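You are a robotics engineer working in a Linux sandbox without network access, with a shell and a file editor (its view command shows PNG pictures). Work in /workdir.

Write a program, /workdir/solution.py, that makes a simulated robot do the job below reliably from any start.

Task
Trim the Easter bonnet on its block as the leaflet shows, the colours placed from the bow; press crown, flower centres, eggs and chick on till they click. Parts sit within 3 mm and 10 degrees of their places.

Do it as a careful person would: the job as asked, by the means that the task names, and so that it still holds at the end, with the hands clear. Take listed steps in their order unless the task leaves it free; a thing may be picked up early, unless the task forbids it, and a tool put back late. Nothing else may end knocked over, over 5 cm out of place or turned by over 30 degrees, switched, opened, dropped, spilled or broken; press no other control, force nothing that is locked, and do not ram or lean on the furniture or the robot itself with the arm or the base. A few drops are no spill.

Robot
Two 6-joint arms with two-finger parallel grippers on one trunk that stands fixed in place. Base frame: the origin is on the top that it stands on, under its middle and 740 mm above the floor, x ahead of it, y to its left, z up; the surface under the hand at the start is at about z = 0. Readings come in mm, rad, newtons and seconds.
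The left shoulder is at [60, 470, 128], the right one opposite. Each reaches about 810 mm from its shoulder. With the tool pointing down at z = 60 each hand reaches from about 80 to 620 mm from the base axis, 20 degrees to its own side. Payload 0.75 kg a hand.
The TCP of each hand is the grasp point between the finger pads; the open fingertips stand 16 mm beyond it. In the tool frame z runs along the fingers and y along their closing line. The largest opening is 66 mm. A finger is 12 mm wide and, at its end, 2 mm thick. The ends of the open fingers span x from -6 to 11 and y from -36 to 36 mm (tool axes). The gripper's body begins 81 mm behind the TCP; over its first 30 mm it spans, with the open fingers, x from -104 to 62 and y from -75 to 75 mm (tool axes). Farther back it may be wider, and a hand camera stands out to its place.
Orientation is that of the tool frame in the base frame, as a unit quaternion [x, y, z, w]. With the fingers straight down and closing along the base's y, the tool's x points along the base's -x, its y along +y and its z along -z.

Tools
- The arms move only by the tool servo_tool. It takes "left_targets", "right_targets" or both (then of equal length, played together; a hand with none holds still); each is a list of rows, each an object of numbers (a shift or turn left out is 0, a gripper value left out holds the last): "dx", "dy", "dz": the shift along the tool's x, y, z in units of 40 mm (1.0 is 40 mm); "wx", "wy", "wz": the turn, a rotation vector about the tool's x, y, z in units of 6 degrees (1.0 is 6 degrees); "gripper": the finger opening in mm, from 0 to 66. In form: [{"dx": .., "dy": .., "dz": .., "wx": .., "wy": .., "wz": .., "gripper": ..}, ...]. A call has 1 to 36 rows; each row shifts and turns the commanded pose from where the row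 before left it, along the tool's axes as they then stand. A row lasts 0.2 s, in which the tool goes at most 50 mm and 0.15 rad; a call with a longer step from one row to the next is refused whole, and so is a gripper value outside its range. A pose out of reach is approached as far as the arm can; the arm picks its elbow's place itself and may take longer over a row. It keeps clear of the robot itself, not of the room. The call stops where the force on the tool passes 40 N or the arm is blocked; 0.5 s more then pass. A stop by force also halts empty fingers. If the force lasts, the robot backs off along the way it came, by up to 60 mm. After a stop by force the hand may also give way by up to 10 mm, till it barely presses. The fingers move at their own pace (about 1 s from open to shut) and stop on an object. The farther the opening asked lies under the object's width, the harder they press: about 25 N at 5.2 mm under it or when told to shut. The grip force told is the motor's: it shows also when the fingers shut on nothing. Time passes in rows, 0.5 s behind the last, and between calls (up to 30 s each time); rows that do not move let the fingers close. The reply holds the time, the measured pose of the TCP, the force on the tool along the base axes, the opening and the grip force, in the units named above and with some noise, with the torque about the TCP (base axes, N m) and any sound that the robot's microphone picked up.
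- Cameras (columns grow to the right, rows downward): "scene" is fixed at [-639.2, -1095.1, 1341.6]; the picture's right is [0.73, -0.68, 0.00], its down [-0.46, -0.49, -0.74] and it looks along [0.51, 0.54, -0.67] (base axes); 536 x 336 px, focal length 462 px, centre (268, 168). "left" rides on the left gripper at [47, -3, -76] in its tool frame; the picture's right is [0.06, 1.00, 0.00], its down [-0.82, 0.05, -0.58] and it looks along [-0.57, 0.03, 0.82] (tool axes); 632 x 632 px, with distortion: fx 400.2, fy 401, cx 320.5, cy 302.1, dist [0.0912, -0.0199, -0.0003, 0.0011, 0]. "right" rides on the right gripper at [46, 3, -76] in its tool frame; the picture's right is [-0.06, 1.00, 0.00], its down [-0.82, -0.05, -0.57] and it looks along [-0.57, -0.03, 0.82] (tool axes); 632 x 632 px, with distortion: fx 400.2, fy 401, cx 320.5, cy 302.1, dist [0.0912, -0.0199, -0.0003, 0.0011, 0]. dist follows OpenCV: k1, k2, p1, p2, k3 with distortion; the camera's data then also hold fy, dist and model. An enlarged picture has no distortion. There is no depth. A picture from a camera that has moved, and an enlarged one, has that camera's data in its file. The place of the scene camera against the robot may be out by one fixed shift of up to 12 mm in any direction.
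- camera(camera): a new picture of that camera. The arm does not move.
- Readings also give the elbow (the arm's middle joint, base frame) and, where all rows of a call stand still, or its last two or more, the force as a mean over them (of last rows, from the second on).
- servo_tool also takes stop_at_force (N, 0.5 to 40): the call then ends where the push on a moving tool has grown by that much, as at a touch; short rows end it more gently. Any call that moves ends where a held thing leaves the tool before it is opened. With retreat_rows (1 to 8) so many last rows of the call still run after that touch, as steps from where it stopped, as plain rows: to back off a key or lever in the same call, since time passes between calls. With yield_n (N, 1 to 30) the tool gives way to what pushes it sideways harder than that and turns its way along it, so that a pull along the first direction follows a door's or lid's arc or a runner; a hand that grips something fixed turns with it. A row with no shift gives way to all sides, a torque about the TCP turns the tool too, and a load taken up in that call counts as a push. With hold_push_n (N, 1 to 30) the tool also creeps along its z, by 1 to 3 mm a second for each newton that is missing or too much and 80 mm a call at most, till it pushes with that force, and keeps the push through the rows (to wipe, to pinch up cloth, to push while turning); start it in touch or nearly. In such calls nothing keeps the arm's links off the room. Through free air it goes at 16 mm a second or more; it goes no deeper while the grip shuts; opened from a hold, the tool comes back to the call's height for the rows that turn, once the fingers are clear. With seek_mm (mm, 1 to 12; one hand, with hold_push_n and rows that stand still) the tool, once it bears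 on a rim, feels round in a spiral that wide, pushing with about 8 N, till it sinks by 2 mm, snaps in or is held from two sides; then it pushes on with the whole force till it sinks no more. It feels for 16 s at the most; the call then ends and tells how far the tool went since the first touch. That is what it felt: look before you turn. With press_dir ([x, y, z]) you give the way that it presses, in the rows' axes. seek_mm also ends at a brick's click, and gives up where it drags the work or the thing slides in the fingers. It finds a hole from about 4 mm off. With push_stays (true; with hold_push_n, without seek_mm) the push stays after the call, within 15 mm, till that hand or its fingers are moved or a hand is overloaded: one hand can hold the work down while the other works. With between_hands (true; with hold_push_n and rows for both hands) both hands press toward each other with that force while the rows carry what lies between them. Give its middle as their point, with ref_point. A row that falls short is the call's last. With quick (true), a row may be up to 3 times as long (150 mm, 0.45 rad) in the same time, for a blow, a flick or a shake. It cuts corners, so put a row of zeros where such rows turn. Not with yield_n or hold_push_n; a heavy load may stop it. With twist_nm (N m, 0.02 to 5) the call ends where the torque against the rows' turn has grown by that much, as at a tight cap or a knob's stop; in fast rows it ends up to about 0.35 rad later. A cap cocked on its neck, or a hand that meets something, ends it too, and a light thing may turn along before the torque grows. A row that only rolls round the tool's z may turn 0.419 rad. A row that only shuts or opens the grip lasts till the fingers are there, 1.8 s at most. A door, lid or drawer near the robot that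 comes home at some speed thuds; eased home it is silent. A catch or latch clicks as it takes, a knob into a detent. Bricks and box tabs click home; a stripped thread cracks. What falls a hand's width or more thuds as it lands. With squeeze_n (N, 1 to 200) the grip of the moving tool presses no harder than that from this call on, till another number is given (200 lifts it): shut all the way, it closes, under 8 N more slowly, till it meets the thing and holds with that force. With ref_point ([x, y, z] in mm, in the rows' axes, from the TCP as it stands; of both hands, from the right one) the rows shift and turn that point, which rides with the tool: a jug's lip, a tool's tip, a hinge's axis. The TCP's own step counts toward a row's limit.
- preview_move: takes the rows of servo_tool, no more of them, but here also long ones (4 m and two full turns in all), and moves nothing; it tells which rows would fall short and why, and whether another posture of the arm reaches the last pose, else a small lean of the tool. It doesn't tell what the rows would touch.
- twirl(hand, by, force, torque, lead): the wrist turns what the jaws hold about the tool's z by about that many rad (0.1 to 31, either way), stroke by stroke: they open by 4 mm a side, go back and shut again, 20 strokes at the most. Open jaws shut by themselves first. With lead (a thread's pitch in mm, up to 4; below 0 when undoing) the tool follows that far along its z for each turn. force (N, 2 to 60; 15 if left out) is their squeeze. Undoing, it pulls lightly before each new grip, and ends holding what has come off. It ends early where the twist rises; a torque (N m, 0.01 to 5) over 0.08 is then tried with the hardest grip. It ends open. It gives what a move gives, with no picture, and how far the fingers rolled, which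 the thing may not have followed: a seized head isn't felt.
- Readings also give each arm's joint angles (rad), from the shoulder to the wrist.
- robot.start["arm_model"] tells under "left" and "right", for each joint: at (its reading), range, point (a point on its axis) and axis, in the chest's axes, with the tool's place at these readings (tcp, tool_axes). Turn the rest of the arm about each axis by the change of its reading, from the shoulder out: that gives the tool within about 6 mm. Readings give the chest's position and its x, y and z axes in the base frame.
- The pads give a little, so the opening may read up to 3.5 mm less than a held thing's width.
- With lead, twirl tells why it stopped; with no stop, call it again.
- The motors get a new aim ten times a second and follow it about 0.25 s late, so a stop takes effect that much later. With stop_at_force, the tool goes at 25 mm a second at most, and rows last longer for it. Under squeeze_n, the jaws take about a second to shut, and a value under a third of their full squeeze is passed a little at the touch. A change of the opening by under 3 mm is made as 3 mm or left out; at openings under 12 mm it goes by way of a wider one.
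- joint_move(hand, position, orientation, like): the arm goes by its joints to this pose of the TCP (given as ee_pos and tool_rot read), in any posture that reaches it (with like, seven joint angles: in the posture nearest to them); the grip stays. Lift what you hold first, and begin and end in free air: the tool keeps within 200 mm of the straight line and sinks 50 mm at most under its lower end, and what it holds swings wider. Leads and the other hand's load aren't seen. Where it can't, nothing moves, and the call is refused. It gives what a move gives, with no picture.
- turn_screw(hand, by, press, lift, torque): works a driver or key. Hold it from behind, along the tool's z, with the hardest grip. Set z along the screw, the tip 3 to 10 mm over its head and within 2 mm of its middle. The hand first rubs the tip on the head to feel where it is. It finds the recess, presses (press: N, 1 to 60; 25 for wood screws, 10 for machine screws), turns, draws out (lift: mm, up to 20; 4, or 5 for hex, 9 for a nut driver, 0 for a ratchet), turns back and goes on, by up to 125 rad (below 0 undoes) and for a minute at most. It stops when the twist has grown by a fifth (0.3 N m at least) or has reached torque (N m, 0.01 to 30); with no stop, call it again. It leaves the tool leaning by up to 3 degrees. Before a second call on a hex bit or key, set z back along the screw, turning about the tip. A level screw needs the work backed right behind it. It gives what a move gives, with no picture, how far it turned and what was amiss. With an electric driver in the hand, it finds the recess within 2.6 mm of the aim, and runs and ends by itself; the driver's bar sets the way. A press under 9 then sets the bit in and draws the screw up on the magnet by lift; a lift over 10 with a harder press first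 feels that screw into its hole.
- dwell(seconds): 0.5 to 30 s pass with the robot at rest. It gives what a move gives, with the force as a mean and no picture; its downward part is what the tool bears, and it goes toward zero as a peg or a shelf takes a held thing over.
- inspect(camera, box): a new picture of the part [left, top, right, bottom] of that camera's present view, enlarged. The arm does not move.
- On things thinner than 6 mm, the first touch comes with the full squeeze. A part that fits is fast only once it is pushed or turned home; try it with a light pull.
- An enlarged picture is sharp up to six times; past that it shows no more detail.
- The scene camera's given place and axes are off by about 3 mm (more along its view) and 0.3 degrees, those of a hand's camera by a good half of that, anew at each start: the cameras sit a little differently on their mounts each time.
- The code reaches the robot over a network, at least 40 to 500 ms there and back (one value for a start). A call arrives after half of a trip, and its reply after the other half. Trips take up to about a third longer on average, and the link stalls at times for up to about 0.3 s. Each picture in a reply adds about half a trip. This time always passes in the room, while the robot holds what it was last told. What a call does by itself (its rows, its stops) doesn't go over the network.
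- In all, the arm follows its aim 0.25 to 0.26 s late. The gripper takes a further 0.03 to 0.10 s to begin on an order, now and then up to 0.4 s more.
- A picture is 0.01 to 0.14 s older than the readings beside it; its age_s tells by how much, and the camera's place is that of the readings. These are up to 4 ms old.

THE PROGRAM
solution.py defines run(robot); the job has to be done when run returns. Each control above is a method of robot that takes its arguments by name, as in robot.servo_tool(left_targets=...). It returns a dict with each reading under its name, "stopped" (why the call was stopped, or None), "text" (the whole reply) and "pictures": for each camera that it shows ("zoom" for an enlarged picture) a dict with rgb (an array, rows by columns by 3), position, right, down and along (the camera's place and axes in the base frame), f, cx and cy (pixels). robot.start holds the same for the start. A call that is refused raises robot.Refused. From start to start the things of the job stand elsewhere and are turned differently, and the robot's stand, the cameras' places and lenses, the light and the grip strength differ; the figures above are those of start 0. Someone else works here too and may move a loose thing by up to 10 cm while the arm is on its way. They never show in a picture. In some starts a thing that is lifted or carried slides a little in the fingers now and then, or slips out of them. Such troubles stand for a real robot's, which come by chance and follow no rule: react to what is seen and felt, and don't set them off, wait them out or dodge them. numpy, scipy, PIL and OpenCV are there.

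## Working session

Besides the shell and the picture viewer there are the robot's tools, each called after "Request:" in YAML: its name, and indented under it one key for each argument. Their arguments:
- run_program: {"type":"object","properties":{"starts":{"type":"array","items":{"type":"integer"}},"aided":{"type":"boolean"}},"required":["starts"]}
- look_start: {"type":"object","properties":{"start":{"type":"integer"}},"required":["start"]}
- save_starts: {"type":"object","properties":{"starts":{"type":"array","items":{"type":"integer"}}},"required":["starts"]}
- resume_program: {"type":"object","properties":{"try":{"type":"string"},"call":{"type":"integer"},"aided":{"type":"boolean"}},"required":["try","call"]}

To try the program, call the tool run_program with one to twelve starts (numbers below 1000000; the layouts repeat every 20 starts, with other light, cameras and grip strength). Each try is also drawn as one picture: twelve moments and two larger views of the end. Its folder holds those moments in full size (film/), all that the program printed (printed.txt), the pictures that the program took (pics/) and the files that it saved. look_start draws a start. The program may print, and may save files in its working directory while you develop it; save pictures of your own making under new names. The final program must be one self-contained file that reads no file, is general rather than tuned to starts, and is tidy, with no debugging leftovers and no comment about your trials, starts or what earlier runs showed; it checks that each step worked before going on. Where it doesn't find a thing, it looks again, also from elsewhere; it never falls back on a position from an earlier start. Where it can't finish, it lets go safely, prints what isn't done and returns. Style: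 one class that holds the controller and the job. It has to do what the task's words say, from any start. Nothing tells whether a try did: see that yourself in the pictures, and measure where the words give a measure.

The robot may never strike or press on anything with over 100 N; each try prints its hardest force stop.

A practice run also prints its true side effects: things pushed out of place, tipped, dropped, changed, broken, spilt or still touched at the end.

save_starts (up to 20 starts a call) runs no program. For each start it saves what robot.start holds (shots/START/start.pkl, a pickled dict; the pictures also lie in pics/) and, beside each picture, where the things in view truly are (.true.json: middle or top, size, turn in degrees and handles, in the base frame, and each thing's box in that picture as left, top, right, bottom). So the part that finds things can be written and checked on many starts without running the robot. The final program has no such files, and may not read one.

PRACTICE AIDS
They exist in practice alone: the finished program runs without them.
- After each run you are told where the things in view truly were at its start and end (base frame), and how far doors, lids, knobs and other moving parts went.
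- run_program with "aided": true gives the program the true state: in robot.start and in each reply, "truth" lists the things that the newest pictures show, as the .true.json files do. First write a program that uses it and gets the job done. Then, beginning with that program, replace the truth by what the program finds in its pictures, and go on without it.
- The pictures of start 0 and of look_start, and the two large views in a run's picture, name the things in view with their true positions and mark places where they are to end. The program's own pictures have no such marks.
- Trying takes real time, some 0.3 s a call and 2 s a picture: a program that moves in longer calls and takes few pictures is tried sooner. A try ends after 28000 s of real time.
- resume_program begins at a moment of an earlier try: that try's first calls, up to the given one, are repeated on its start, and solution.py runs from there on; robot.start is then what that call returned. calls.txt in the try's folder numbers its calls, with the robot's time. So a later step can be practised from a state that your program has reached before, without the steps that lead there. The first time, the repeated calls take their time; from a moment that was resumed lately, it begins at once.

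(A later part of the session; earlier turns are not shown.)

```bash
cd /workdir; cat src/30_vision.py src/35_detect.py
```

```text
# ---------------------------------------------------------------- pictures

TABLE_RGB = np.array([106., 122., 133.])
# Stretches of log(red / green) and log(blue / green), counted from the table's, that each colour covers.
HUES = {"table": (-0.03, 0.02, 0.03, -0.03), "white": (0.14, -0.12, 0.2, -0.2), "blue": (-0.2, 0.15, -0.36, 0.23),
        "purple": (0.28, 0.36, 0.48, 0.72), "lilac": (0.25, 0.1, 0.36, 0.29), "pink": (0.42, 0., 0.68, 0.07),
        "red": (0.95, 0.15, 1.25, 0.35), "orange": (0.66, -0.58, 0.8, -0.92), "brown": (0.37, -0.24, 0.5, -0.42),
        "wood": (0.36, -0.42, 0.5, -0.62), "straw": (0.23, -0.43, 0.29, -0.7), "gold": (0.3, -0.92, 0.32, -1.3),
        "green": (-0.1, -0.34, -0.5, -0.59), "lime": (-0.28, -0.56, -0.47, -0.7)}
LABEL = {name: k for k, name in enumerate([*HUES, "dark"])}
AKIN = {"green": ["lime"], "lime": ["green"], "wood": ["brown"], "brown": ["wood"]}
FRINGE = {"straw": ["white"], "gold": ["straw"], "wood": ["straw"], "orange": ["brown", "red"]}    # what rims and shaded sides look like


def hue_table():
    grid = np.stack(np.meshgrid(*[np.arange(-160, 160) / 100] * 2, indexing="ij"), -1)
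    away = []
    for ends in HUES.values():
        start, span = np.array(ends[:2]), np.subtract(ends[2:], ends[:2])
        away.append(norm(grid - start - np.clip((grid - start) @ span / (span @ span), 0, 1)[..., None] * span))
    return np.argmin(away, 0).astype(np.uint8)


HUE_TABLE = hue_table()


def table_colour(pictures):
    """The table's colour in one camera's pictures: the most common bluish tint between the picture's top and the fingers."""
    pixels = np.vstack([cv2.blur(p["rgb"], (5, 5))[:200:4, ::4].reshape(-1, 3) for p in pictures]).astype(float)
    pixels = pixels[(pixels.mean(1) > 0.6 * np.median(pixels.mean(1))) & (pixels.max(1) < 248)]
    blue = np.log((pixels[:, 2] + 8) / (pixels[:, 0] + 8))
    return np.median(pixels[np.abs(blue - np.percentile(blue, 80)) < 0.08], 0)


def given_frame(picture):
    left, _, right = np.linalg.svd(np.array([picture["right"], picture["down"], picture["along"]], float).T)
    return pose(picture["position"], left @ right)


def make_view(picture, table):
    rgb = cv2.GaussianBlur(picture["rgb"].astype(np.float32), (0, 0), 0.7) * np.float32(TABLE_RGB / table)
    log = np.log(cv2.GaussianBlur(rgb, (0, 0), 0.7) + 8) - np.float32(np.log(TABLE_RGB + 8))
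    red, blue = log[..., 0] - log[..., 1], log[..., 2] - log[..., 1]
    label = HUE_TABLE[np.clip(red * 100 + 160.5, 0, 319).astype(int), np.clip(blue * 100 + 160.5, 0, 319).astype(int)]
    label[(label <= LABEL["white"]) & (log.mean(2) < -0.8)] = LABEL["dark"]
    return SimpleNamespace(rgb=rgb, label=label, frame=given_frame(picture), size=np.array(label.shape[::-1]),
                           focal=np.array([picture["f"], picture.get("fy", picture["f"])]),
                           centre=np.array([picture["cx"], picture["cy"]]) - 0.5,
                           dist=np.array(picture.get("dist", np.zeros(5)), float))


def project(view, points):
    local = (points - view.frame[:3, 3]) @ view.frame[:3, :3]
    x, y = np.moveaxis(local[..., :2] / np.maximum(local[..., 2:], 1.), -1, 0)
    k1, k2, p1, p2 = view.dist[:4]
    r2 = np.minimum(x * x + y * y, 2.)
    gain = 1 + k1 * r2 + k2 * r2 * r2
    return np.stack([x * gain + 2 * p1 * x * y + p2 * (r2 + 2 * x * x),
                     y * gain + 2 * p2 * x * y + p1 * (r2 + 2 * y * y)], -1) * view.focal + view.centre


def at_height(view, pixel, z):
    """Where the ray through a pixel meets the level z; None if it doesn't."""
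    matrix = np.array([[view.focal[0], 0, view.centre[0]], [0, view.focal[1], view.centre[1]], [0, 0, 1]])
    ray = view.frame[:3, :3] @ np.r_[cv2.undistortPoints(np.array([[pixel]], float), matrix, view.dist)[0, 0], 1]
    return view.frame[:3, 3] + ray * (z - view.frame[2, 3]) / ray[2] if ray[2] < -0.2 * norm(ray) else None


def labels_at(view, pixels):
    """Colour labels at the pixels; what lies off the picture counts as dark, like the fingers."""
    index = np.rint(pixels).astype(int)
    inside = ((index >= 0) & (index < view.size)).all(-1)
    index = np.where(inside[..., None], index, 0)
    return np.where(inside, view.label[index[..., 1], index[..., 0]], LABEL["dark"])


def is_colour(labels, colour, fringe=False):
    names = [colour, *AKIN.get(colour, []), *(FRINGE.get(colour, []) if fringe else [])]
    return np.isin(np.arange(len(LABEL)), [LABEL[name] for name in names])[labels]


def outline(view, solids, frame):
    """Points of the part, with their picture normals, along the outline that convex solids have together."""
    points, normals, pixels, polygons = [], [], [], []
    for solid in solids:
        flat = project(view, carry(frame, solid))
        hull = cv2.convexHull(flat.astype(np.float32), returnPoints=False)[:, 0]
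        after = np.roll(hull, -1)
        side = flat[after] - flat[hull]
        length = norm(side) + 1e-9
        inside = (np.abs(flat - view.size / 2) < view.size).all(1)
        ends = np.r_[0, np.cumsum(length * (inside[hull] & inside[after]) + 1e-9)]
        count = int(np.clip(ends[-1] / 3, 8, 240))
        walked = (np.arange(count) + 0.5) * ends[-1] / count
        k = np.searchsorted(ends, walked) - 1
        share = ((walked - ends[k]) / length[k])[:, None]
        points.append(solid[hull[k]] * (1 - share) + solid[after[k]] * share)
        pixels.append(flat[hull[k]] + side[k] * share)
        normals.append(side[k, ::-1] * [1, -1] / length[k, None])
        polygons.append(np.rint(np.clip(flat[hull], -4000, 4000) * 16).astype(np.int32))
    points, normals, pixels = np.vstack(points), np.vstack(normals), np.vstack(pixels)
    covered = np.zeros(view.label.shape, np.uint8)
    for polygon in polygons:
        cv2.fillConvexPoly(covered, polygon, 1, shift=4)
    beyond = np.clip(np.rint(pixels + 2 * normals), 0, view.size - 1).astype(int)
    free = covered[beyond[:, 1], beyond[:, 0]] == 0
    return points[free], normals[free]


def facing(view, ring, frame):
    points, faces = ring
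    sight = carry(inv(frame), view.frame[None, :3, 3]) - points
    return np.sum(sight * faces, 1) > 0.3 * norm(sight)


def find_edges(view, points, normals, reach, colour):
    """Look along each normal for an edge: one that leaves the colour (or a "darker" thing), else the sharpest.

    Returns the pixels found, where one was found, and where the picture was clear enough to tell."""
    start = project(view, points)
    step = max(0.5, reach / 12)
    offsets = np.arange(-np.ceil(reach / step) - 6, np.ceil(reach / step) + 7) * step
    line = start[:, None] + normals[:, None] * offsets[:, None]
    profile = cv2.remap(view.rgb, *np.moveaxis(np.float32(line), -1, 0), cv2.INTER_LINEAR, borderMode=cv2.BORDER_REPLICATE)
    slope = norm(profile[:, 2:] - profile[:, :-2]) / (2 * step)
    before, peak, after = slope[:, 4:-6], slope[:, 5:-5], slope[:, 6:-4]
    score = np.minimum(peak, 12 + peak / 4) * ((peak >= before) & (peak > after) & (peak > 2.5))
    score = score / (1 + (offsets[6:-6] / reach) ** 2)
    labels = labels_at(view, line)
    dark = labels == LABEL["dark"]
    hidden = dark[:, 11:-1] & dark[:, 12:] | dark[:, :-12] & dark[:, 1:-11]
    hidden &= colour != "dark"
    if colour in ("dark", "darker"):
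        score = score * ((profile[:, 7:-5] - profile[:, 5:-7]).sum(-1) > 0)
    elif colour:
        own = is_colour(labels, colour, True).astype(float)
        inner = (own[:, :-12] + own[:, 2:-10] + own[:, 4:-8]) / 3
        outer = (own[:, 8:-4] + own[:, 10:-2] + own[:, 12:]) / 3
        score = score * np.minimum(1, 1.5 * inner) * (1 - 0.85 * outer)
    rows, best = np.arange(len(start)), score.argmax(1)
    before, peak, after = before[rows, best], peak[rows, best], after[rows, best]
    offset = offsets[6:-6][best] + step * np.clip((before - after) / np.minimum(2 * (before - 2 * peak + after), -1e-6), -1, 1)
    found = (score[rows, best] > 0.6) & ~hidden[rows, best]
    return start + normals * offset[:, None], found, found | ~hidden[:, hidden.shape[1] // 2]


def match_edges(view, form, colour, frame, reach):
    """Rows of [point of the part, picture normal, pixel found, is of the outline], and the outline's clear length."""
    rows, clear = [np.zeros((0, 8))], 0
    for tint, solids in form.solids.items():
        points, normals = outline(view, solids, frame)
        if len(points) and (tint is None or reach <= 8):
            pixels, found, seen = find_edges(view, carry(frame, points), normals, reach, tint or colour)
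            rows.append(np.c_[points, normals, pixels, np.full(len(points), tint is None)][found])
            clear += seen.sum() * (tint is None)
    scale = view.focal[0] / norm(frame[:3, 3] - view.frame[:3, 3])
    for ring in form.creases if reach <= 4 else ():
        flat = project(view, carry(frame, ring[0]))
        along = np.roll(flat, -1, 0) - np.roll(flat, 1, 0)
        keep = facing(view, ring, frame)
        keep &= np.arange(len(keep)) % max(1, int(5 / np.mean(norm(along)) + 0.5)) == 0
        if keep.any() and scale > 1.5:
            normals = along[keep, ::-1] * [1, -1] / (norm(along[keep])[:, None] + 1e-9)
            pixels, found, _ = find_edges(view, carry(frame, ring[0][keep]), normals, min(reach, 0.8 * scale), None)
            rows.append(np.c_[ring[0][keep], normals, pixels, np.zeros(keep.sum())][found])
    return np.vstack(rows), clear


def misfit(view, rows, frame):
    """How far the matched edges lie off the part's, and how that changes with a nudge of the part."""
    points = carry(frame, rows[:, :3])
    across = np.sum(project(view, points + np.vstack([np.zeros(3), np.eye(3) / 100])[:, None]) * rows[:, 3:5], -1)
    pull = (across[1:] - across[0]).T * 100
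    return np.sum(rows[:, 5:7] * rows[:, 3:5], 1) - across[0], np.c_[pull, np.cross(points - frame[:3, 3], pull)]


def fit(views, form, colour, frame, slack, reaches=(8, 4, 2.5, 2)):
    """Lay the part's edges on those of the pictures, letting its pose give by about slack (three shifts, three turns).

    Returns its pose, the information on that, the share of the clear outline that fits, and how many points do."""
    prior, firmness = frame, np.diag(1 / np.square(slack))
    for reach in reaches:
        matches = [match_edges(view, form, colour, frame, reach) for view in views]
        for width in (reach / 2, reach / 4, reach / 5):
            information, pull, good = np.zeros((6, 6)), firmness @ gap(prior, frame), 0
            for view, (rows, _) in zip(views, matches):
                error, slope = misfit(view, rows, frame)
                weight = min(1, 50 / (len(rows) + 1)) / (width ** 2 + error ** 2) * width ** 2 / (width ** 2 + error ** 2)
                information += slope.T @ (slope * weight[:, None])
                pull += slope.T @ (error * weight)
                good += np.sum((np.abs(error) < 1.) * rows[:, 7])
            frame = nudged(frame, np.linalg.solve(information + firmness, pull))
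    return SimpleNamespace(frame=frame, information=information, points=good,
                           share=good / (sum(clear for _, clear in matches) + 3))


def search(view, form, colour, stances, around):
    """Slide the part's silhouette over the picture, by up to around mm from each of these poses (all at one spot).

    Returns the best agreement (from -1 to 1) for each of them, and the pose that has it."""
    middle = carry(stances[0], np.array([[0, 0, form.height / 2]]))[0]
    sight = middle - view.frame[:3, 3]
    grain = max(form.radius, form.height / 2) / 20
    axes = np.linalg.qr(np.c_[sight, view.frame[:3, :2]])[0]
    axes = (axes * np.sign(axes[:, 0] @ sight))[:, [1, 2, 0]]
    half, margin = 30, int(around / grain) + 1
    lens = SimpleNamespace(frame=pose(view.frame[:3, 3], axes), focal=norm(sight) / grain, centre=half, dist=np.zeros(5))
    steps = np.arange(-half - margin, half + margin + 1) * grain
    labels = labels_at(view, project(view, middle + steps[:, None] * axes[:, 0] + steps[:, None, None] * axes[:, 1]))
    clear = np.float32(labels != LABEL["dark"])
    own = np.float32(is_colour(labels, colour))
    exact = np.float32(labels == LABEL[colour])
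    scores, frames = [], []
    for stance in stances:
        body = np.zeros((2 * half + 1,) * 2, np.uint8)
        for solid in form.solids[None]:
            hull = cv2.convexHull(np.float32(project(lens, carry(stance, solid))))
            cv2.fillConvexPoly(body, np.int32(hull * 16), 1, shift=4)
        body = cv2.erode(body, np.ones((2, 2)), anchor=(0, 0)) & cv2.erode(body, np.ones((2, 2)), anchor=(1, 1))
        rim = np.float32(cv2.dilate(body, np.ones((7, 7))) - body)
        body = np.float32(body)
        overlap = lambda image, mask: cv2.matchTemplate(image, mask / mask.sum(), cv2.TM_CCORR)
        score = overlap(own * 0.8 + exact * 0.2 + (1 - clear) * 0.55, body) - 0.5 * overlap(own + (1 - clear) * 0.3, rim)
        for ring in form.marks:
            mark = np.zeros_like(body)
            dots = np.rint(project(lens, carry(stance, ring[0][facing(view, ring, stance)]))).astype(int)
            mark[dots[:, 1], dots[:, 0]] = 1
            if len(dots):
                score += 0.3 * overlap(clear - own, mark)
        row, column = np.unravel_index(score.argmax(), score.shape)
        ray = sight + ((column - margin) * axes[:, 0] + (row - margin) * axes[:, 1]) * grain
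        scores.append(score.max())
        frames.append(shifted(stance, ray * sight[2] / ray[2] - sight))
    return np.array(scores), np.array(frames)


def sample(view, points):
    """The picture's colours at these rows of points."""
    return cv2.remap(view.rgb, *np.moveaxis(np.float32(project(view, points)), -1, 0), cv2.INTER_LINEAR)


def meeting(views, points):
    """Where the cameras' rays through their points (views by cases by 3) meet, and by how much they miss each other."""
    rays = unit(points - np.array([view.frame[None, :3, 3] for view in views]))
    across = np.eye(3) * 1.003 - rays[..., None] * rays[..., None, :]
    place = np.linalg.solve(across.sum(0), (across @ points[..., None]).sum(0))
    return place[..., 0], norm((across @ (points[..., None] - place))[..., 0]).max(0)


# ---------------------------------------------------------------- finding things

COUNT = {("block", "wood"): 1, ("brim", "straw"): 1, ("crown", "straw"): 1, ("band", "lilac"): 1, ("nest", "brown"): 1,
         ("leaf", "green"): 3, ("large", "pink"): 1, ("large", "lilac"): 1, ("large", "purple"): 1,
         ("small", "purple"): 1, ("small", "white"): 1, ("small", "pink"): 1, ("centre", "gold"): 3,
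         ("chick", "gold"): 1, ("egg", "blue"): 1, ("egg", "orange"): 1, ("egg", "lime"): 1}
ROLLING = ("egg", "centre", "chick")
WORK_AREA = (np.array([150., 100.]), 800.)
LOST, ROUGH, SURE = range(3)    # how well a thing's pose is known


def part(sort, frame, known):
    """A thing of the job; step is the leaflet's step that it has been put in place for."""
    return SimpleNamespace(sort=sort, kind=sort[0], frame=frame, known=known, step=None)
< truncated lines 264-323 >
...o."""
    turned = frame @ pose(HEAD) @ pose(rot=spin(2, np.arange(360) * DEG)) @ pose(-HEAD)
    scores = []
    for view in views:
        head, beak, eyes = (np.log(sample(view, carry(turned, points)) + 8) for points in (HEAD[None] + UP * 8, BEAK, EYES))
        red = beak - np.median(head, 0)
        front = np.sum(turned[:, :3, 0] * unit(view.frame[:3, 3] - carry(frame, HEAD[None])), 1)
        score = np.mean(red[..., 0] - red[..., 1], 1) + 0.2 * np.mean(np.median(head[..., 0]) - eyes[..., 0], 1)
        scores.append(score * np.clip(1 + 3 * front, 0, 1))
    score = np.sum(scores, 0)
    return turned[score.argmax()], np.max(scores, 0)[score.argmax()]


def belied(view, frame):
    """Whether the end of a flower centre that faces the camera has a bore where none belongs, or none where one does."""
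    along = unit(view.frame[:3, 3] - frame[:3, 3]) @ frame[:3, 2]
    z = SHAPES["centre"].height * (along > 0)
    inner, outer = np.median(sample(view, carry(frame, np.array([circle(1.2, z, 12), circle(4.3, z, 12)])))[..., 0], 1)
    return abs(along) > 0.4 and (inner < 0.75 * outer) == (along > 0)


def brim_turn(views, frame):
    """How far the brim is turned from that pose, by where the pictures show its bow and its pins."""
    turns, score = np.arange(-60, 61) * DEG / 3, 0
    pins = [lathe([(1.2, z) for z in range(4, 18, 3)], 4, pin[:12, :2].mean(0)) for pin in SHAPES["brim"].solids["darker"]]
    bow = np.array([[83.2 + x, y, 6] for x in (-2, 0, 2) for y in range(-9, 10, 2)])
    for view in views:
        for points, colour in ((np.vstack(pins[::2]), "brown"), (np.vstack(pins[1::2]), "green"), (bow, "red")):
            labels = labels_at(view, project(view, carry(frame @ pose(rot=spin(2, turns)), points)))
            score = score + np.sum(is_colour(labels, colour) + 0.3 * (labels == LABEL["dark"]), 1)
    return turns[np.argmax(np.convolve(score, [1, 2, 3, 2, 1], "same") - 100 * np.abs(turns))]


def judge(views, sort, found, form=None):
    """Add how much of the fitted part shows, has its colour, and has bare table around it; and one figure for all that."""
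    form, labels, within, around = form or SHAPES[sort[0]], [], [], []
    for view in views:
        points, normals = outline(view, form.solids[None], found.frame)
        pixels = project(view, carry(found.frame, points))
        labels.append(view.label[silhouette(view, form, found.frame) > 0])
        within.append(labels_at(view, pixels - 3 * normals))
        around.append(labels_at(view, pixels + 4 * normals))
    labels, within, around = map(np.concatenate, (labels, within, around))
    found.sort, found.view = sort, views[0]
    found.shown = np.sum(within != LABEL["dark"]) / (len(within) + 1)
    found.filled = is_colour(labels, sort[1], True).sum() / (np.sum(labels != LABEL["dark"]) + 1)
    found.bare = np.sum(around == LABEL["table"]) / (np.sum(around != LABEL["dark"]) + 1)
    found.quality = found.share * found.filled
    return found


def slack_of(kind, frame, tumbled=False):
    """How far the pose of a resting part is free to differ from the one assumed."""
    if tumbled and kind != "block":
        return np.r_[20, 20, 12, [0.15 if tilt(frame) > 0.1 or kind != "brim" else 0.03] * 2, 0.3]
    return np.r_[20, 20, 6 if kind in ROLLING else 1, [0.15 if tilt(frame) > 0.1 else 0.01] * 2, 0.3]


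def examine(views, sort, place, around, doubt=0., tumbled=False):
    """The best fit of this sort of part within about around mm of the place. Doubt (0 to 1) is that in the camera's pose."""
    (kind, colour), form = sort, SHAPES[sort[0]]
    scores, frames = map(np.array, zip(*(search(view, form, colour, stances(kind, place, tumbled), around) for view in views)))
    places, misses = meeting(views, middle(kind, frames))
    scores, frames = scores.mean(0) - 0.02 * misses, shifted(frames[0], places - middle(kind, frames[0]))
    best = None
    for k in np.argsort(-scores)[:5 * len(views) if tumbled else 3 if kind in ROLLING else 1]:
        if scores[k] < max(0.4 if tumbled else 0.45, scores.max() - 0.12):
            break
        slack = slack_of(kind, frames[k], tumbled) + doubt * np.array([0, 0, 30, 0.08, 0.08, 0])
        size = form.radius * views[0].focal[0] / norm(frames[k, :3, 3] - views[0].frame[:3, 3])
        coarse = [size * 0.3 * doubt + 8, size * 0.15 * doubt + 8] if doubt > 0.5 else [max(4, size / 6)] * tumbled
        found = fit(views, form, colour, frames[k], slack, [*coarse, max(4, size / 8), 4, 2.5, 2])
        if kind == "brim" and (frame := toward_bow(views[0], found.frame)) is not None:
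            found = fit(views, form, colour, frame, slack, (5, 3, 2, 2))
        judge(views, sort, found)
        found.quality += 0.5 * (scores[k] - scores.max())
        found.quality -= 0.15 * sum(belied(view, found.frame) for view in views if kind == "centre" and len(views) > 1)
        if best is None or found.quality > best.quality:
            best = found
    return best


def spot(view, sorts, doubt=0., tumbled=False, bonnet=None):
    """All parts of these sorts that the picture shows on the table, or on the bonnet if its place is given."""
    results, bare = [], cv2.integral(np.uint8(view.label == LABEL["table"]))
    for colour in dict.fromkeys(sort[1] for sort in sorts):
        mask = np.uint8(view.label == LABEL[colour] if colour == "lime" else is_colour(view.label, colour))
        for _ in range(3):
            mask = cv2.morphologyEx(cv2.morphologyEx(mask, cv2.MORPH_CLOSE, np.ones((3, 3))), cv2.MORPH_OPEN, np.ones((3, 3)))
            count, blobs, stats, centres = cv2.connectedComponentsWithStats(mask)
            for k in range(1, count):
                left, top = np.maximum(stats[k, :2] - stats[k, 2:4].max(), 0)
                right, bottom = np.minimum(stats[k, :2] + stats[k, 2:4] + stats[k, 2:4].max(), view.size)
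                on_table = bare[bottom, right] - bare[top, right] - bare[bottom, left] + bare[top, left] > stats[k, 4] / 2
                fits = []
                for sort, level in ((sort, level) for sort in sorts for level in (0, BLOCK_TOP + 6)):
                    form = SHAPES[sort[0]]
                    place = at_height(view, centres[k], level + min(form.radius, form.height / 2))
                    if sort[1] != colour or stats[k, 4] <= 30 or place is None or norm(place[:2] - WORK_AREA[0]) > WORK_AREA[1]:
                        continue
                    if not (bonnet is not None and norm((place - bonnet)[:2]) < 100 if level else on_table):
                        continue
                    distance = norm(place - view.frame[:3, 3])
                    fill = stats[k, 4] * (distance / view.focal[0]) ** 2 / (np.pi * form.radius ** 2)
                    if distance < 650 and view.frame[2, 3] > 0.45 * distance and 0.2 < fill < 5:
                        fits.append(examine([view], sort, np.r_[place[:2], level], form.radius * 1.2, doubt, tumbled))
                best = max(filter(None, fits), key=lambda found: found.quality, default=None)
                if best and best.quality > 0.35 and best.shown > 0.3:
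                    results.append(best)
                    mask[cv2.dilate(silhouette(view, SHAPES[best.sort[0]], best.frame), np.ones((5, 5))) > 0] = 0
                else:
                    mask[blobs == k] = 0
    return results


def coloured(view, sort, frame, block=None):
    """The share of the part's silhouette that has its colour; None if less than half of it shows past the block."""
    points = np.vstack(SHAPES[sort[0]].solids[None])[::7]
    points = carry(frame, points if sort[0] == "band" else points * 0.75 + np.array([0, 0, points[:, 2].mean()]) * 0.25)
    labels, sights = labels_at(view, project(view, points)), points - view.frame[:3, 3]
    clear = (labels != LABEL["dark"]) & (sights @ view.frame[:3, 2] > 20)
    if block is not None:
        clear &= norm((points + sights * (BLOCK_TOP - points[:, 2:]) / sights[:, 2:] - block.frame[:3, 3])[:, :2]) > 80
    return np.mean(is_colour(labels[clear], sort[1], True)) if clear.mean() > 0.5 else None


def apart(one, other):
    return norm(middle(one.sort[0], one.frame) - middle(other.sort[0], other.frame))


def clash(one, other):
    """Whether these two can't both be where they seem to be."""
    sizes = sorted(SHAPES[found.sort[0]].radius for found in (one, other))
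    nested = (one.sort[0] in ROLLING) != (other.sort[0] in ROLLING) and one.sort[1] != other.sort[1]
    return apart(one, other) < 0.7 * sum(sizes) and not nested


def gather(sightings, views):
    """Merge what several pictures show into things, and keep the best attested ones."""
    groups, candidates, things = [], [], []
    for found in sorted(sightings, key=lambda found: -found.quality * found.points ** 0.3):
        alike = [group for group in groups if group[0].sort == found.sort and clash(group[0], found)]
        alike[0].append(found) if alike else groups.append([found])
    block = max((group for group in groups if group[0].sort[0] == "block"), key=len, default=[None])[0]
    for group in groups:
        (kind, colour), shown = group[0].sort, [found.view for found in group[:5]]
        trials = [fit(shown, SHAPES[kind], colour, found.frame, slack_of(kind, found.frame), (5, 3, 2))
                  for found in group[:3 if kind in ROLLING else 1]]
        best = max(trials, key=lambda trial: trial.share)
        shares = [coloured(view, (kind, colour), best.frame, None if kind == "block" else block) for view in views]
        shares = [share for share in shares if share is not None]
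        if shares and np.median(shares) > 0.5:
            score = np.mean(shares) * np.sqrt(len(group)) * np.mean([found.quality for found in group[:3]]) * best.share
            candidates.append((score, part((kind, colour), best.frame, ROUGH if kind in ROLLING else SURE)))
    for score, thing in sorted(candidates, key=lambda pair: -pair[0]):
        wanted = sum(other.sort == thing.sort for other in things) < COUNT[thing.sort]
        if wanted and score > 0.2 and not any(clash(thing, other) for other in things):
            things.append(thing)
    for sort, count in COUNT.items():
        things += [part(sort, pose([300, 0, 0]), LOST) for _ in range(count - sum(thing.sort == sort for thing in things))]
    return things


# ---------------------------------------------------------------- calibration
# An arm's errors: six joint offsets, the sag of three joints, and nudges of its stand and of its hand.

ERROR_SPREAD = np.r_[0.02, 0.02, 0.02, 0.05, 0.04, 0.06, 0.002, 0.002, 0.01, [6.] * 3, [0.008] * 3, 0.3, 0.3, 0.5, [0.004] * 3]


def gravity(hand, q):
    """Roughly the torque of the arm's weight on each joint, in N m."""
    tool, axes, points = links(hand, q)
    masses = [(7.8, 3, points[..., 1, :] * 0.35 + points[..., 2, :] * 0.65),
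              (7.4, 3, points[..., 2, :] * 0.45 + points[..., 3, :] * 0.55),
              (8.8, 5, points[..., 3, :] + 80 * tool[..., :3, 2])]
    torque = np.zeros(q.shape)
    for (weight, _, centre), last in zip(masses, (2, 3, 5)):
        moment = np.cross(centre[..., None, :] - points, [0, 0, -weight / 1000])
        torque[..., :last] += np.sum(moment * axes, -1)[..., :last]
    return torque


def joint_error(hand, q, errors):
    return errors[:6] + gravity(hand, q) * [0, errors[6], errors[7], errors[8], errors[8], 0]


def stand(hand, errors):
    return nudged(pose(SHOULDER[hand]), errors[9:15]) @ pose(-SHOULDER[hand])


def flange(errors):
    return nudged(pose(FINGERTIP), errors[15:]) @ pose(-FINGERTIP)


def true_tool(hand, q, errors):
    return stand(hand, errors) @ links(hand, q + joint_error(hand, q, errors))[0] @ flange(errors)


def true_joints(hand, tool, errors):
    """The joint readings at which the TCP truly has that pose."""
    q = joints(hand, inv(stand(hand, errors)) @ tool @ inv(flange(errors)))
    return q - joint_error(hand, q, errors)


def mount_by_fingers(views, mount, opening):
    """The camera's pose on the tool, put right by where the fingers are in all of these pictures."""
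    view = SimpleNamespace(**{**vars(views[0]), "frame": mount, "rgb": np.median([view.rgb for view in views], 0)})
    return inv(fit([view], fingers(opening), "dark", pose(), [3, 3, 3, 0.001, 0.001, 0.001], (24, 12, 6, 3, 2)).frame) @ mount


def calibrate(sightings, mounts, errors):
    """Both arms' errors, from fits of things that stand on the table and that several pictures show."""
    marks, index = [], []
    for found in sightings:
        near = [k for k, mark in enumerate(marks) if mark.sort == found.sort
                and (COUNT[mark.sort] == 1 or norm(mark.frame[:2, 3] - found.frame[:2, 3]) < 35)]
        index.append(near[0] if near else len(marks))
        marks += [] if near else [found]
    index = np.array(index)
    local = np.array([inv(found.view.frame) @ found.frame for found in sightings])
    q = np.array([found.view.q for found in sightings])
    left = np.array([found.view.hand == "left" for found in sightings])
    period = np.array([np.pi / 3 * (SHAPES[found.sort[0]].period == np.pi / 3) for found in sightings])
    roots = []
    for found, turns in zip(sightings, period):
        floor = np.diag(np.square([0.25, 0.25, 0.25, 0.002, 0.002, 0.005 if turns else 10.]))
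        axes = np.kron(np.eye(2), found.view.frame[:3, :3])
        firm = axes.T @ found.information @ inv(np.eye(6) + floor @ found.information) @ axes
        values, vectors = np.linalg.eigh((firm + firm.T) / 2)
        roots.append(np.sqrt(np.maximum(values, 0))[:, None] * vectors.T)
    roots, size = np.array(roots), len(ERROR_SPREAD)

    def residuals(x):
        cameras = np.zeros_like(local)
        for hand, mine, own in zip(HANDS, (left, ~left), x[:2 * size].reshape(2, -1) * ERROR_SPREAD):
            cameras[mine] = true_tool(hand, q[mine], own) @ mounts[hand]
        frames, mark = cameras @ local, x[2 * size:].reshape(-1, 3)[index]
        off = np.c_[frames[:, :2, 3] - mark[:, :2], frames[:, 2, 3], -frames[:, 1, 2], frames[:, 0, 2],
                    wrap(heading(frames[:, :3, 0]) - mark[:, 2] / 50, np.pi / 3) * (period > 0)]
        return (roots @ (off.reshape(-1, 2, 3) @ cameras[:, :3, :3]).reshape(-1, 6, 1))[..., 0]

    x = np.r_[np.concatenate([errors[hand] / ERROR_SPREAD for hand in HANDS]),
              np.ravel([[*mark.frame[:2, 3], 50 * heading(mark.frame[:3, 0])] for mark in marks])]
    prior = np.r_[np.ones(2 * size), np.zeros(3 * len(marks))]
    for width in (100, 30, 10, 5, 3, 3, 3, 3):
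        now = residuals(x)
        weight = 1 / np.sqrt(1 + np.sum(now ** 2, 1, keepdims=True) / width ** 2)
        slope = np.array([((residuals(x + step) - now) * weight).ravel() for step in np.eye(len(x)) * 1e-4]) * 1e4
        x = x - np.linalg.solve(slope @ slope.T + np.diag(prior + 1e-4), slope @ (now * weight).ravel() + prior * x)
    return dict(zip(HANDS, x[:2 * size].reshape(2, -1) * ERROR_SPREAD)), norm(residuals(x))
```

```bash
cd /workdir; sed -n 14,80p src/35_detect.py; cat src/40_space.py src/45_grips.py
```

```text
    return SimpleNamespace(sort=sort, kind=sort[0], frame=frame, known=known, step=None)


def middle(kind, frame):
    return frame[..., :3, 3] + frame[..., :3, 2] * SHAPES[kind].height / 2


def standing(place, yaw):
    return pose(place, spin(2, yaw))


def levels(kind, frame):
    """Heights of the points all over the part."""
    return carry(frame, np.vstack(SHAPES[kind].solids[None]))[..., 2]


def rested(kind, place, yaw, tip, twist=0.):
    """The part twisted, tipped toward the heading yaw, and set down with its middle over the place."""
    rot = spin(2, yaw) @ spin(1, tip) @ spin(2, twist)
    frame = pose(place - rot[..., 2] * SHAPES[kind].height / 2, rot)
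    return shifted(frame, UP * (place[2] - levels(kind, frame).min(-1))[..., None])


def stances(kind, place, tumbled):
    """The ways in which the part may rest at that place: as it is laid out, or after a fall."""
    period = SHAPES[kind].period if kind != "brim" else 0
    twists = np.arange(6) * period / 6 if period else np.zeros(1)
    frames = [*standing(place, twists), *(rested(kind, place, np.arange(16) * np.pi / 8, np.pi / 2) if kind in ROLLING else [])]
    if tumbled and kind != "block":
        frames += [] if kind == "brim" else [*rested(kind, place, twists, np.pi)]
        for tip in (12, 24) if kind == "brim" else (25, 50, 75, 100, 130, 155):
            frames += [*rested(kind, place, np.arange(12)[:, None] * np.pi / 6, tip * DEG, twists[::3]).reshape(-1, 4, 4)]
    return frames


def silhouette(view, form, frame):
    mask = np.zeros(view.label.shape, np.uint8)
    for solid in form.solids[None]:
        hull = cv2.convexHull(np.float32(np.clip(project(view, carry(frame, solid)), -4000, 4000)))
        cv2.fillConvexPoly(mask, np.int32(hull * 16), 1, shift=4)
    return mask


def hide(view, form, frame, margin=2):
    """Mark what this shape covers in the picture as not to be seen."""
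    if (frame[:3, 3] - view.frame[:3, 3]) @ view.frame[:3, 2] > form.radius / 2:
        view.label[cv2.dilate(silhouette(view, form, frame), np.ones((2 * margin + 1,) * 2)) > 0] = LABEL["dark"]


def toward_bow(view, frame):
    """The brim's pose, turned to where the picture shows its red bow; None if it doesn't."""
    arcs = np.stack([circle(radius, 5, 360) for radius in range(80, 90, 2)])
    red = np.mean(labels_at(view, project(view, carry(frame, arcs))) == LABEL["red"], 0)
    windows = np.array([np.roll(red, -k) for k in range(-9, 10)])
    best = windows.sum(0).argmax()
    if windows[:, best].sum() > 4:
        return frame @ pose(rot=spin(2, (best + np.average(range(-9, 10), weights=windows[:, best])) * DEG))


def toward_beak(views, frame):
    """The chick's pose, turned about its head to where the pictures show its beak and eyes; and how clearly they do."""
    turned = frame @ pose(HEAD) @ pose(rot=spin(2, np.arange(360) * DEG)) @ pose(-HEAD)
    scores = []
    for view in views:
        head, beak, eyes = (np.log(sample(view, carry(turned, points)) + 8) for points in (HEAD[None] + UP * 8, BEAK, EYES))
        red = beak - np.median(head, 0)
        front = np.sum(turned[:, :3, 0] * unit(view.frame[:3, 3] - carry(frame, HEAD[None])), 1)
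# ---------------------------------------------------------------- room to move

CELL, CORNER, CELLS = 2.5, np.array([-300., -900.]), (420, 760)
GRID = CORNER + CELL * np.stack(np.meshgrid(*map(np.arange, CELLS), indexing="ij"), -1)
TIERS = np.array([0, 5, 10, 17, 26, 40, 54, 68, 85, 105, 130, 170, 220, 290, 380, 600])
CLUTTER_HEIGHT, SLAT_HEIGHT, FOOT_HEIGHT, RACK_HEIGHT, RACK_PIN_HEIGHT = 68., 40., 32., 10., 17.


def paint(heights, points, height, combine=np.maximum):
    """Raise (or lower) the map to that height within the convex hull of the points."""
    hull = cv2.convexHull(np.float32((points[:, 1::-1] - CORNER[::-1]) / CELL))
    mask = cv2.fillConvexPoly(np.zeros(CELLS, np.uint8), np.int32(hull * 16), 1, shift=4) > 0
    heights[mask] = combine(heights[mask], height)


def smooth(mask, *passes):
    for operation, size in passes:
        mask = cv2.morphologyEx(np.uint8(mask), operation, np.ones(size))
    return mask > 0


def count_colours(views, things):
    """For each cell, in how many pictures it is bare, brown, anything but bare, behind a part, or wood a little higher up."""
    ground, counts = np.dstack([GRID, np.zeros(CELLS)]), np.zeros((6, *CELLS))
    for view in views:
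        sight = ground - view.frame[:3, 3]
        steep = (sight @ view.frame[:3, 2] > 0.6 * norm(sight)) & (view.frame[2, 3] > 0.35 * norm(sight))
        pixels, masked = project(view, ground[steep]), SimpleNamespace(**{**vars(view), "label": view.label.copy()})
        for thing in things:
            hide(masked, SHAPES[thing.kind], thing.frame, 5)
        plain, labels = labels_at(view, pixels), labels_at(masked, pixels)
        above = labels_at(masked, project(view, ground[steep] + UP * SLAT_HEIGHT / 2))
        counts[:, steep] += [plain == LABEL["table"], labels == LABEL["brown"], ~np.isin(labels, [LABEL["table"], LABEL["dark"]]),
                             labels != plain, above == LABEL["wood"], above != LABEL["dark"]]
    return counts


def chart_room(views, things):
    """Height map of all that isn't a part of the job, from where the pictures show bare table and where they don't."""
    bare, brown, other, shaded, wood, seen = count_colours(views, things)
    free = smooth((bare > 0.1 * other) | (shaded > 0) & (other == 0), (cv2.MORPH_OPEN, (2, 2)), (cv2.MORPH_CLOSE, (2, 2)))
    slats = smooth((wood > 0.6 * seen) & (wood > 1), (cv2.MORPH_OPEN, (2, 2)), (cv2.MORPH_DILATE, (5, 5)))
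    heights = np.where(free, slats * SLAT_HEIGHT, CLUTTER_HEIGHT)
    strips = smooth((brown > 0.5 * other) & ~free, (cv2.MORPH_OPEN, (4, 4)), (cv2.MORPH_CLOSE, (1, 25)))
    count, blobs = cv2.connectedComponents(np.uint8(strips))
    for k in range(1, count):
        centre, sides, angle = cv2.minAreaRect(np.float32(GRID[blobs == k]))
        if 200 < max(sides) < 330 and 25 < min(sides) < 60 and centre[0] > 350:
            rack = standing([*centre, 0], angle * DEG + np.pi / 2 * (sides[1] > sides[0]))
            corners = np.array([[x, y, 0] for x in (-1, 1) for y in (-1, 1)])
            paint(heights, carry(rack, corners * [310 - max(sides) / 2, 28, 0]), RACK_HEIGHT, np.minimum)
            paint(heights, carry(rack, corners * [149, 19, 0]), RACK_HEIGHT)
            for along in np.arange(-2.5, 3) * 51.6:
                paint(heights, carry(rack, circle(1.5, 0, 8, (along, 0))), RACK_PIN_HEIGHT)
    wall = smooth((heights >= CLUTTER_HEIGHT) & (GRID[..., 0] > 480), (cv2.MORPH_OPEN, (17, 5)))
    foot = np.min(np.where(wall, GRID[..., 0], 750), 0, keepdims=True)
    beyond = GRID[..., 0] - cv2.morphologyEx(foot, cv2.MORPH_OPEN, np.ones((1, 17)))
    heights = np.where(beyond > -12, np.maximum(heights * (beyond < -5), 1.75 * (beyond + 16)), heights)
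    heights[GRID[..., 1] > GRID[smooth(free, (cv2.MORPH_OPEN, (9, 9)))][:, 1].max()] = 900
    for shoulder in SHOULDER.values():
        paint(heights, circle(135, 0, at=shoulder), FOOT_HEIGHT, np.minimum)
        paint(heights, circle(62, 0, at=shoulder), 170)
    paint(heights, circle(45, 0), 54)
    paint(heights, circle(22, 0), 900)
    return heights


def distance_field(heights):
    """For each tier and cell, how far the nearest thing on the map is; below zero inside of one."""
    level = []
    for tier in TIERS:
        solid = np.uint8(heights >= max(tier, 1))
        outside, inside = (cv2.distanceTransform(mask, cv2.DIST_L2, 5) for mask in (1 - solid, solid))
        level.append(np.clip(CELL * (outside - inside - 0.5 + solid), tier - heights * solid - 1e3 * (1 - solid), 250))
    return np.float32([np.min([level[k], *(np.hypot(np.maximum(level[j], 0), tier - TIERS[j]) for j in range(k))], 0)
                       for k, tier in enumerate(TIERS)])


def posts_of(thing):
    """Upright cylinders (x, y, radius, top, foot) that hold the thing between them and reach down through the table."""
    form = SHAPES[thing.kind]
    if tilt(thing.frame) > 0.5:
        spine = carry(thing.frame, np.outer([0.3, 0.5, 0.7], UP * form.height))
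        return np.array([(x, y, form.radius, levels(thing.kind, thing.frame).max(), -np.inf) for x, y, _ in spine])
    if thing.kind == "brim":
        rows = [(0, 0, 95, SHEET), (0, 0, 23.5, 17.4), (83, 0, 10, 7)]
        rows += [(*solid[-12:, :2].mean(0), 2.5, solid[-1, 2]) for solid in form.solids["darker"]]
    else:
        rows = {"block": [(0, 0, 78, BLOCK_TOP), (0, 0, 21, 67)], "crown": [(0, 0, 27.5, CROWN_TOP), (0, 0, 2.5, CROWN_PIN_TOP)]
                }.get(thing.kind, [(0, 0, form.radius, form.height)])
    rows = np.array(rows, float)
    tops = carry(thing.frame, rows[:, [0, 1, 3]])
    return np.c_[tops[:, :2], rows[:, 2], tops[:, 2] + rows[:, 2] * np.sin(tilt(thing.frame)), np.full(len(rows), -np.inf)]


def cell_of(points):
    return tuple(np.moveaxis(np.clip(np.rint((points[..., :2] - CORNER) / CELL).astype(int), 0, np.array(CELLS) - 1), -1, 0))


def hand_balls(opening):
    """Balls (x, y, z, radius) in the tool frame that cover the hand, with more to spare the farther back they are."""
    balls = [(0, 0, -130, 50), (0, 0, -200, 55), (-102, 0, -102, 9), (-80, 0, -119, 26)]
    for side in (-1, 1):
        for back in (0, 5, 11, 19, 30, 44):
            section = finger_section(back) + [0, opening / 2, 0]
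            points = [*section[1::2], section[1::2].mean(0), *(section[::2] if back < 10 else [])]
            balls += [(x, side * y, z, 0.08 * back) for x, y, z in points]
        balls += [(x, side * (opening / 2 + 20), -52, 18) for x in (-16, 18)]
        balls += [(0, side * 55, -92, 32), (0, side * 18, -92, 32)]
        balls += [(x, side * 10, z, 8) for x, z in ((42, -74), (60, -74), (60, -90))]
        balls += [(x, side * 28, z, 9) for x, z in ((-60, -102), (-81, -102), (-102, -102), (-102, -136))]
    return np.array(balls)


def clearance(room, points, radii=0.):
    """How far sets of balls stay off the things on the map and the posts."""
    row, column = cell_of(points)
    level = np.interp(points[..., 2], TIERS[:-1], np.arange(len(TIERS) - 1))
    below, above = (room.field[level.astype(int) + k, row, column] for k in (0, 1))
    free = below + (above - below) * (level % 1)
    low, high = points.reshape(-1, 3).min(0) - 60, points.reshape(-1, 3).max(0) + 60
    for x, y, radius, top, foot in room.posts:
        if low[0] - radius < x < high[0] + radius and low[1] - radius < y < high[1] + radius and top > low[2]:
            out = np.hypot(points[..., 0] - x, points[..., 1] - y) - radius
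            up = np.maximum(points[..., 2] - top, foot - points[..., 2])
            free = np.minimum(free, np.where((out > 0) & (up > 0), np.hypot(out, up), np.maximum(out, up)))
    return np.min(free - radii, -1)


def leeway_in(room, tools, balls):
    """How far the balls on a tool at these poses stay off all things and the table, which fingertips may come near."""
    points = carry(tools, balls[:, :3])
    return np.minimum(clearance(room, points, balls[:, 3]), np.min(points[..., 2] - balls[:, 3] + 5 * (balls[:, 3] < 3), -1))


# ---------------------------------------------------------------- grips and paths

# Height on the upright part where the pads meet it, how far the fingertips reach past that, and its width there.
GRIPS = {"brim": (11, 6, 47), "crown": (18, 6, 55), "band": (7, 4.5, 62), "nest": (7.5, 4.5, 45), "leaf": (10, 6, 60),
         "large": (13, 4, 51), "small": (16, 3.8, 33), "egg": (13.6, 6, 25.4), "centre": (17, 5, 16), "chick": (15, 5.5, 28)}
SOFT = {"leaf": 55, "egg": 23, "chick": 24}    # felt parts squash, holes and all: they are pinched just to this width
CUPS = ("leaf", "large", "small")
LYING = {"egg": 100 * DEG, "centre": 86 * DEG, "chick": 97 * DEG}    # how far they tilt when they lie on the table
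LEANS = np.array([0, 12, -12, 23, -23, 34, -34, 41, -41, 46, -46, 51, -51, 56, -56]) * DEG
MAX_LEAN, SEAT_LEAN, HOVER, WIDEST = 57 * DEG, 25 * DEG, 50., 66.


def grips(kind, frame):
    """Poses of the TCP from which the fingers can take the part, and how wide it is between them."""
    (height, depth, width), axis = GRIPS[kind], frame[:3, 2]
    if kind in CUPS or abs(axis[2]) > 0.8:
        count = 6 if kind in CUPS else 4 if kind == "chick" else 24
        ways = [(*frame[:3, :3] @ way, height, depth, width) for way in circle(1, 0, count)]
    else:
        level, length = np.cross(UP, axis) / norm(axis[:2]), SHAPES[kind].height
        ways = [(*level * side, min(height, 13.6), 4, width) for side in (-1, 1)]
        ways += [(*axis * side, length / 2, 4, length) for side in (-1, 1) if kind in ("egg", "centre")]
    leans = LEANS if kind in ROLLING or tilt(frame) > 0.3 else LEANS[:5]
    ways, lean = np.repeat(ways, len(leans), 0), np.tile(leans, len(ways))
    across, (height, depth, width) = ways[:, :3], ways[:, 3:].T
    rot = spin(2, heading(across) - np.pi / 2) @ spin(0, np.arcsin(np.clip(across[:, 2], -1, 1))) @ downward(0, lean)
    tips = frame[:3, 3] + axis * height[:, None] + rot[..., 2] * depth[:, None]
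    tips[:, 2] = np.maximum(tips[:, 2], max(levels(kind, frame).min(), 0) + 1.5 + 4.8 * np.abs(np.sin(lean)))
    return pose(tips - rot @ FINGERTIP, rot), width


def rides(thing, host):
    """Whether the loose thing lies in or on that cup."""
    off = middle(thing.kind, thing.frame) - middle(host.kind, host.frame)
    return host.kind in CUPS and not thing.step and off[2] > 1 and norm(off[:2]) < SHAPES[host.kind].radius + 4


def tipped(kind, frame, tip, place, yaws):
    """The part brought to that tilt by the shortest way, turned to these headings, and set down at the place."""
    twist = heading(frame[2, :3] * [-1, 1, 1])
    return rested(kind, place, yaws, tip, twist)


def variants(kind, frame):
    """The poses in which the part is just as right as in this one."""
    period = SHAPES[kind].period if kind != "brim" and SHAPES[kind].period else np.pi / 12
    return frame @ pose(rot=spin(2, np.arange(round(2 * np.pi / period)) * period))


def most_like(frames, frame):
    return frames[np.argmin(angle_between(frames, frame))]


def astride(width, spare=8):
    return np.minimum(width + spare, WIDEST)


def leeway(q):
    """How far the nearest joint is from its limit; below zero out of reach."""
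    return np.nan_to_num(np.minimum(q - JOINT_LOW, JOINT_HIGH - q).min(-1), nan=-1)


def lean_of(tools):
    return np.pi - tilt(tools)


def between(start, end, count=9):
    step = gap(end, start)
    return np.array([nudged(start, step * share) for share in np.linspace(0, 1, count)])


def strides(hand, path):
    """How long each step of a joint path is, with turns counted at 330 mm to the rad."""
    tools = links(hand, path)[0]
    return np.maximum(norm(np.diff(tools[:, :3, 3], axis=0)), 330 * angle_between(tools[1:], tools[:-1])) + 1e-6


def part_points(kind):
    """Points all over the part, close enough together that no pin gets between them."""
    form = SHAPES[kind]
    if kind == "brim":
        return circle(form.radius, 0, 30)
    return lathe([(form.radius * 0.35, 0), (form.radius * 0.7, 0), (form.radius, form.height / 2), (0, form.height)], 10)
```

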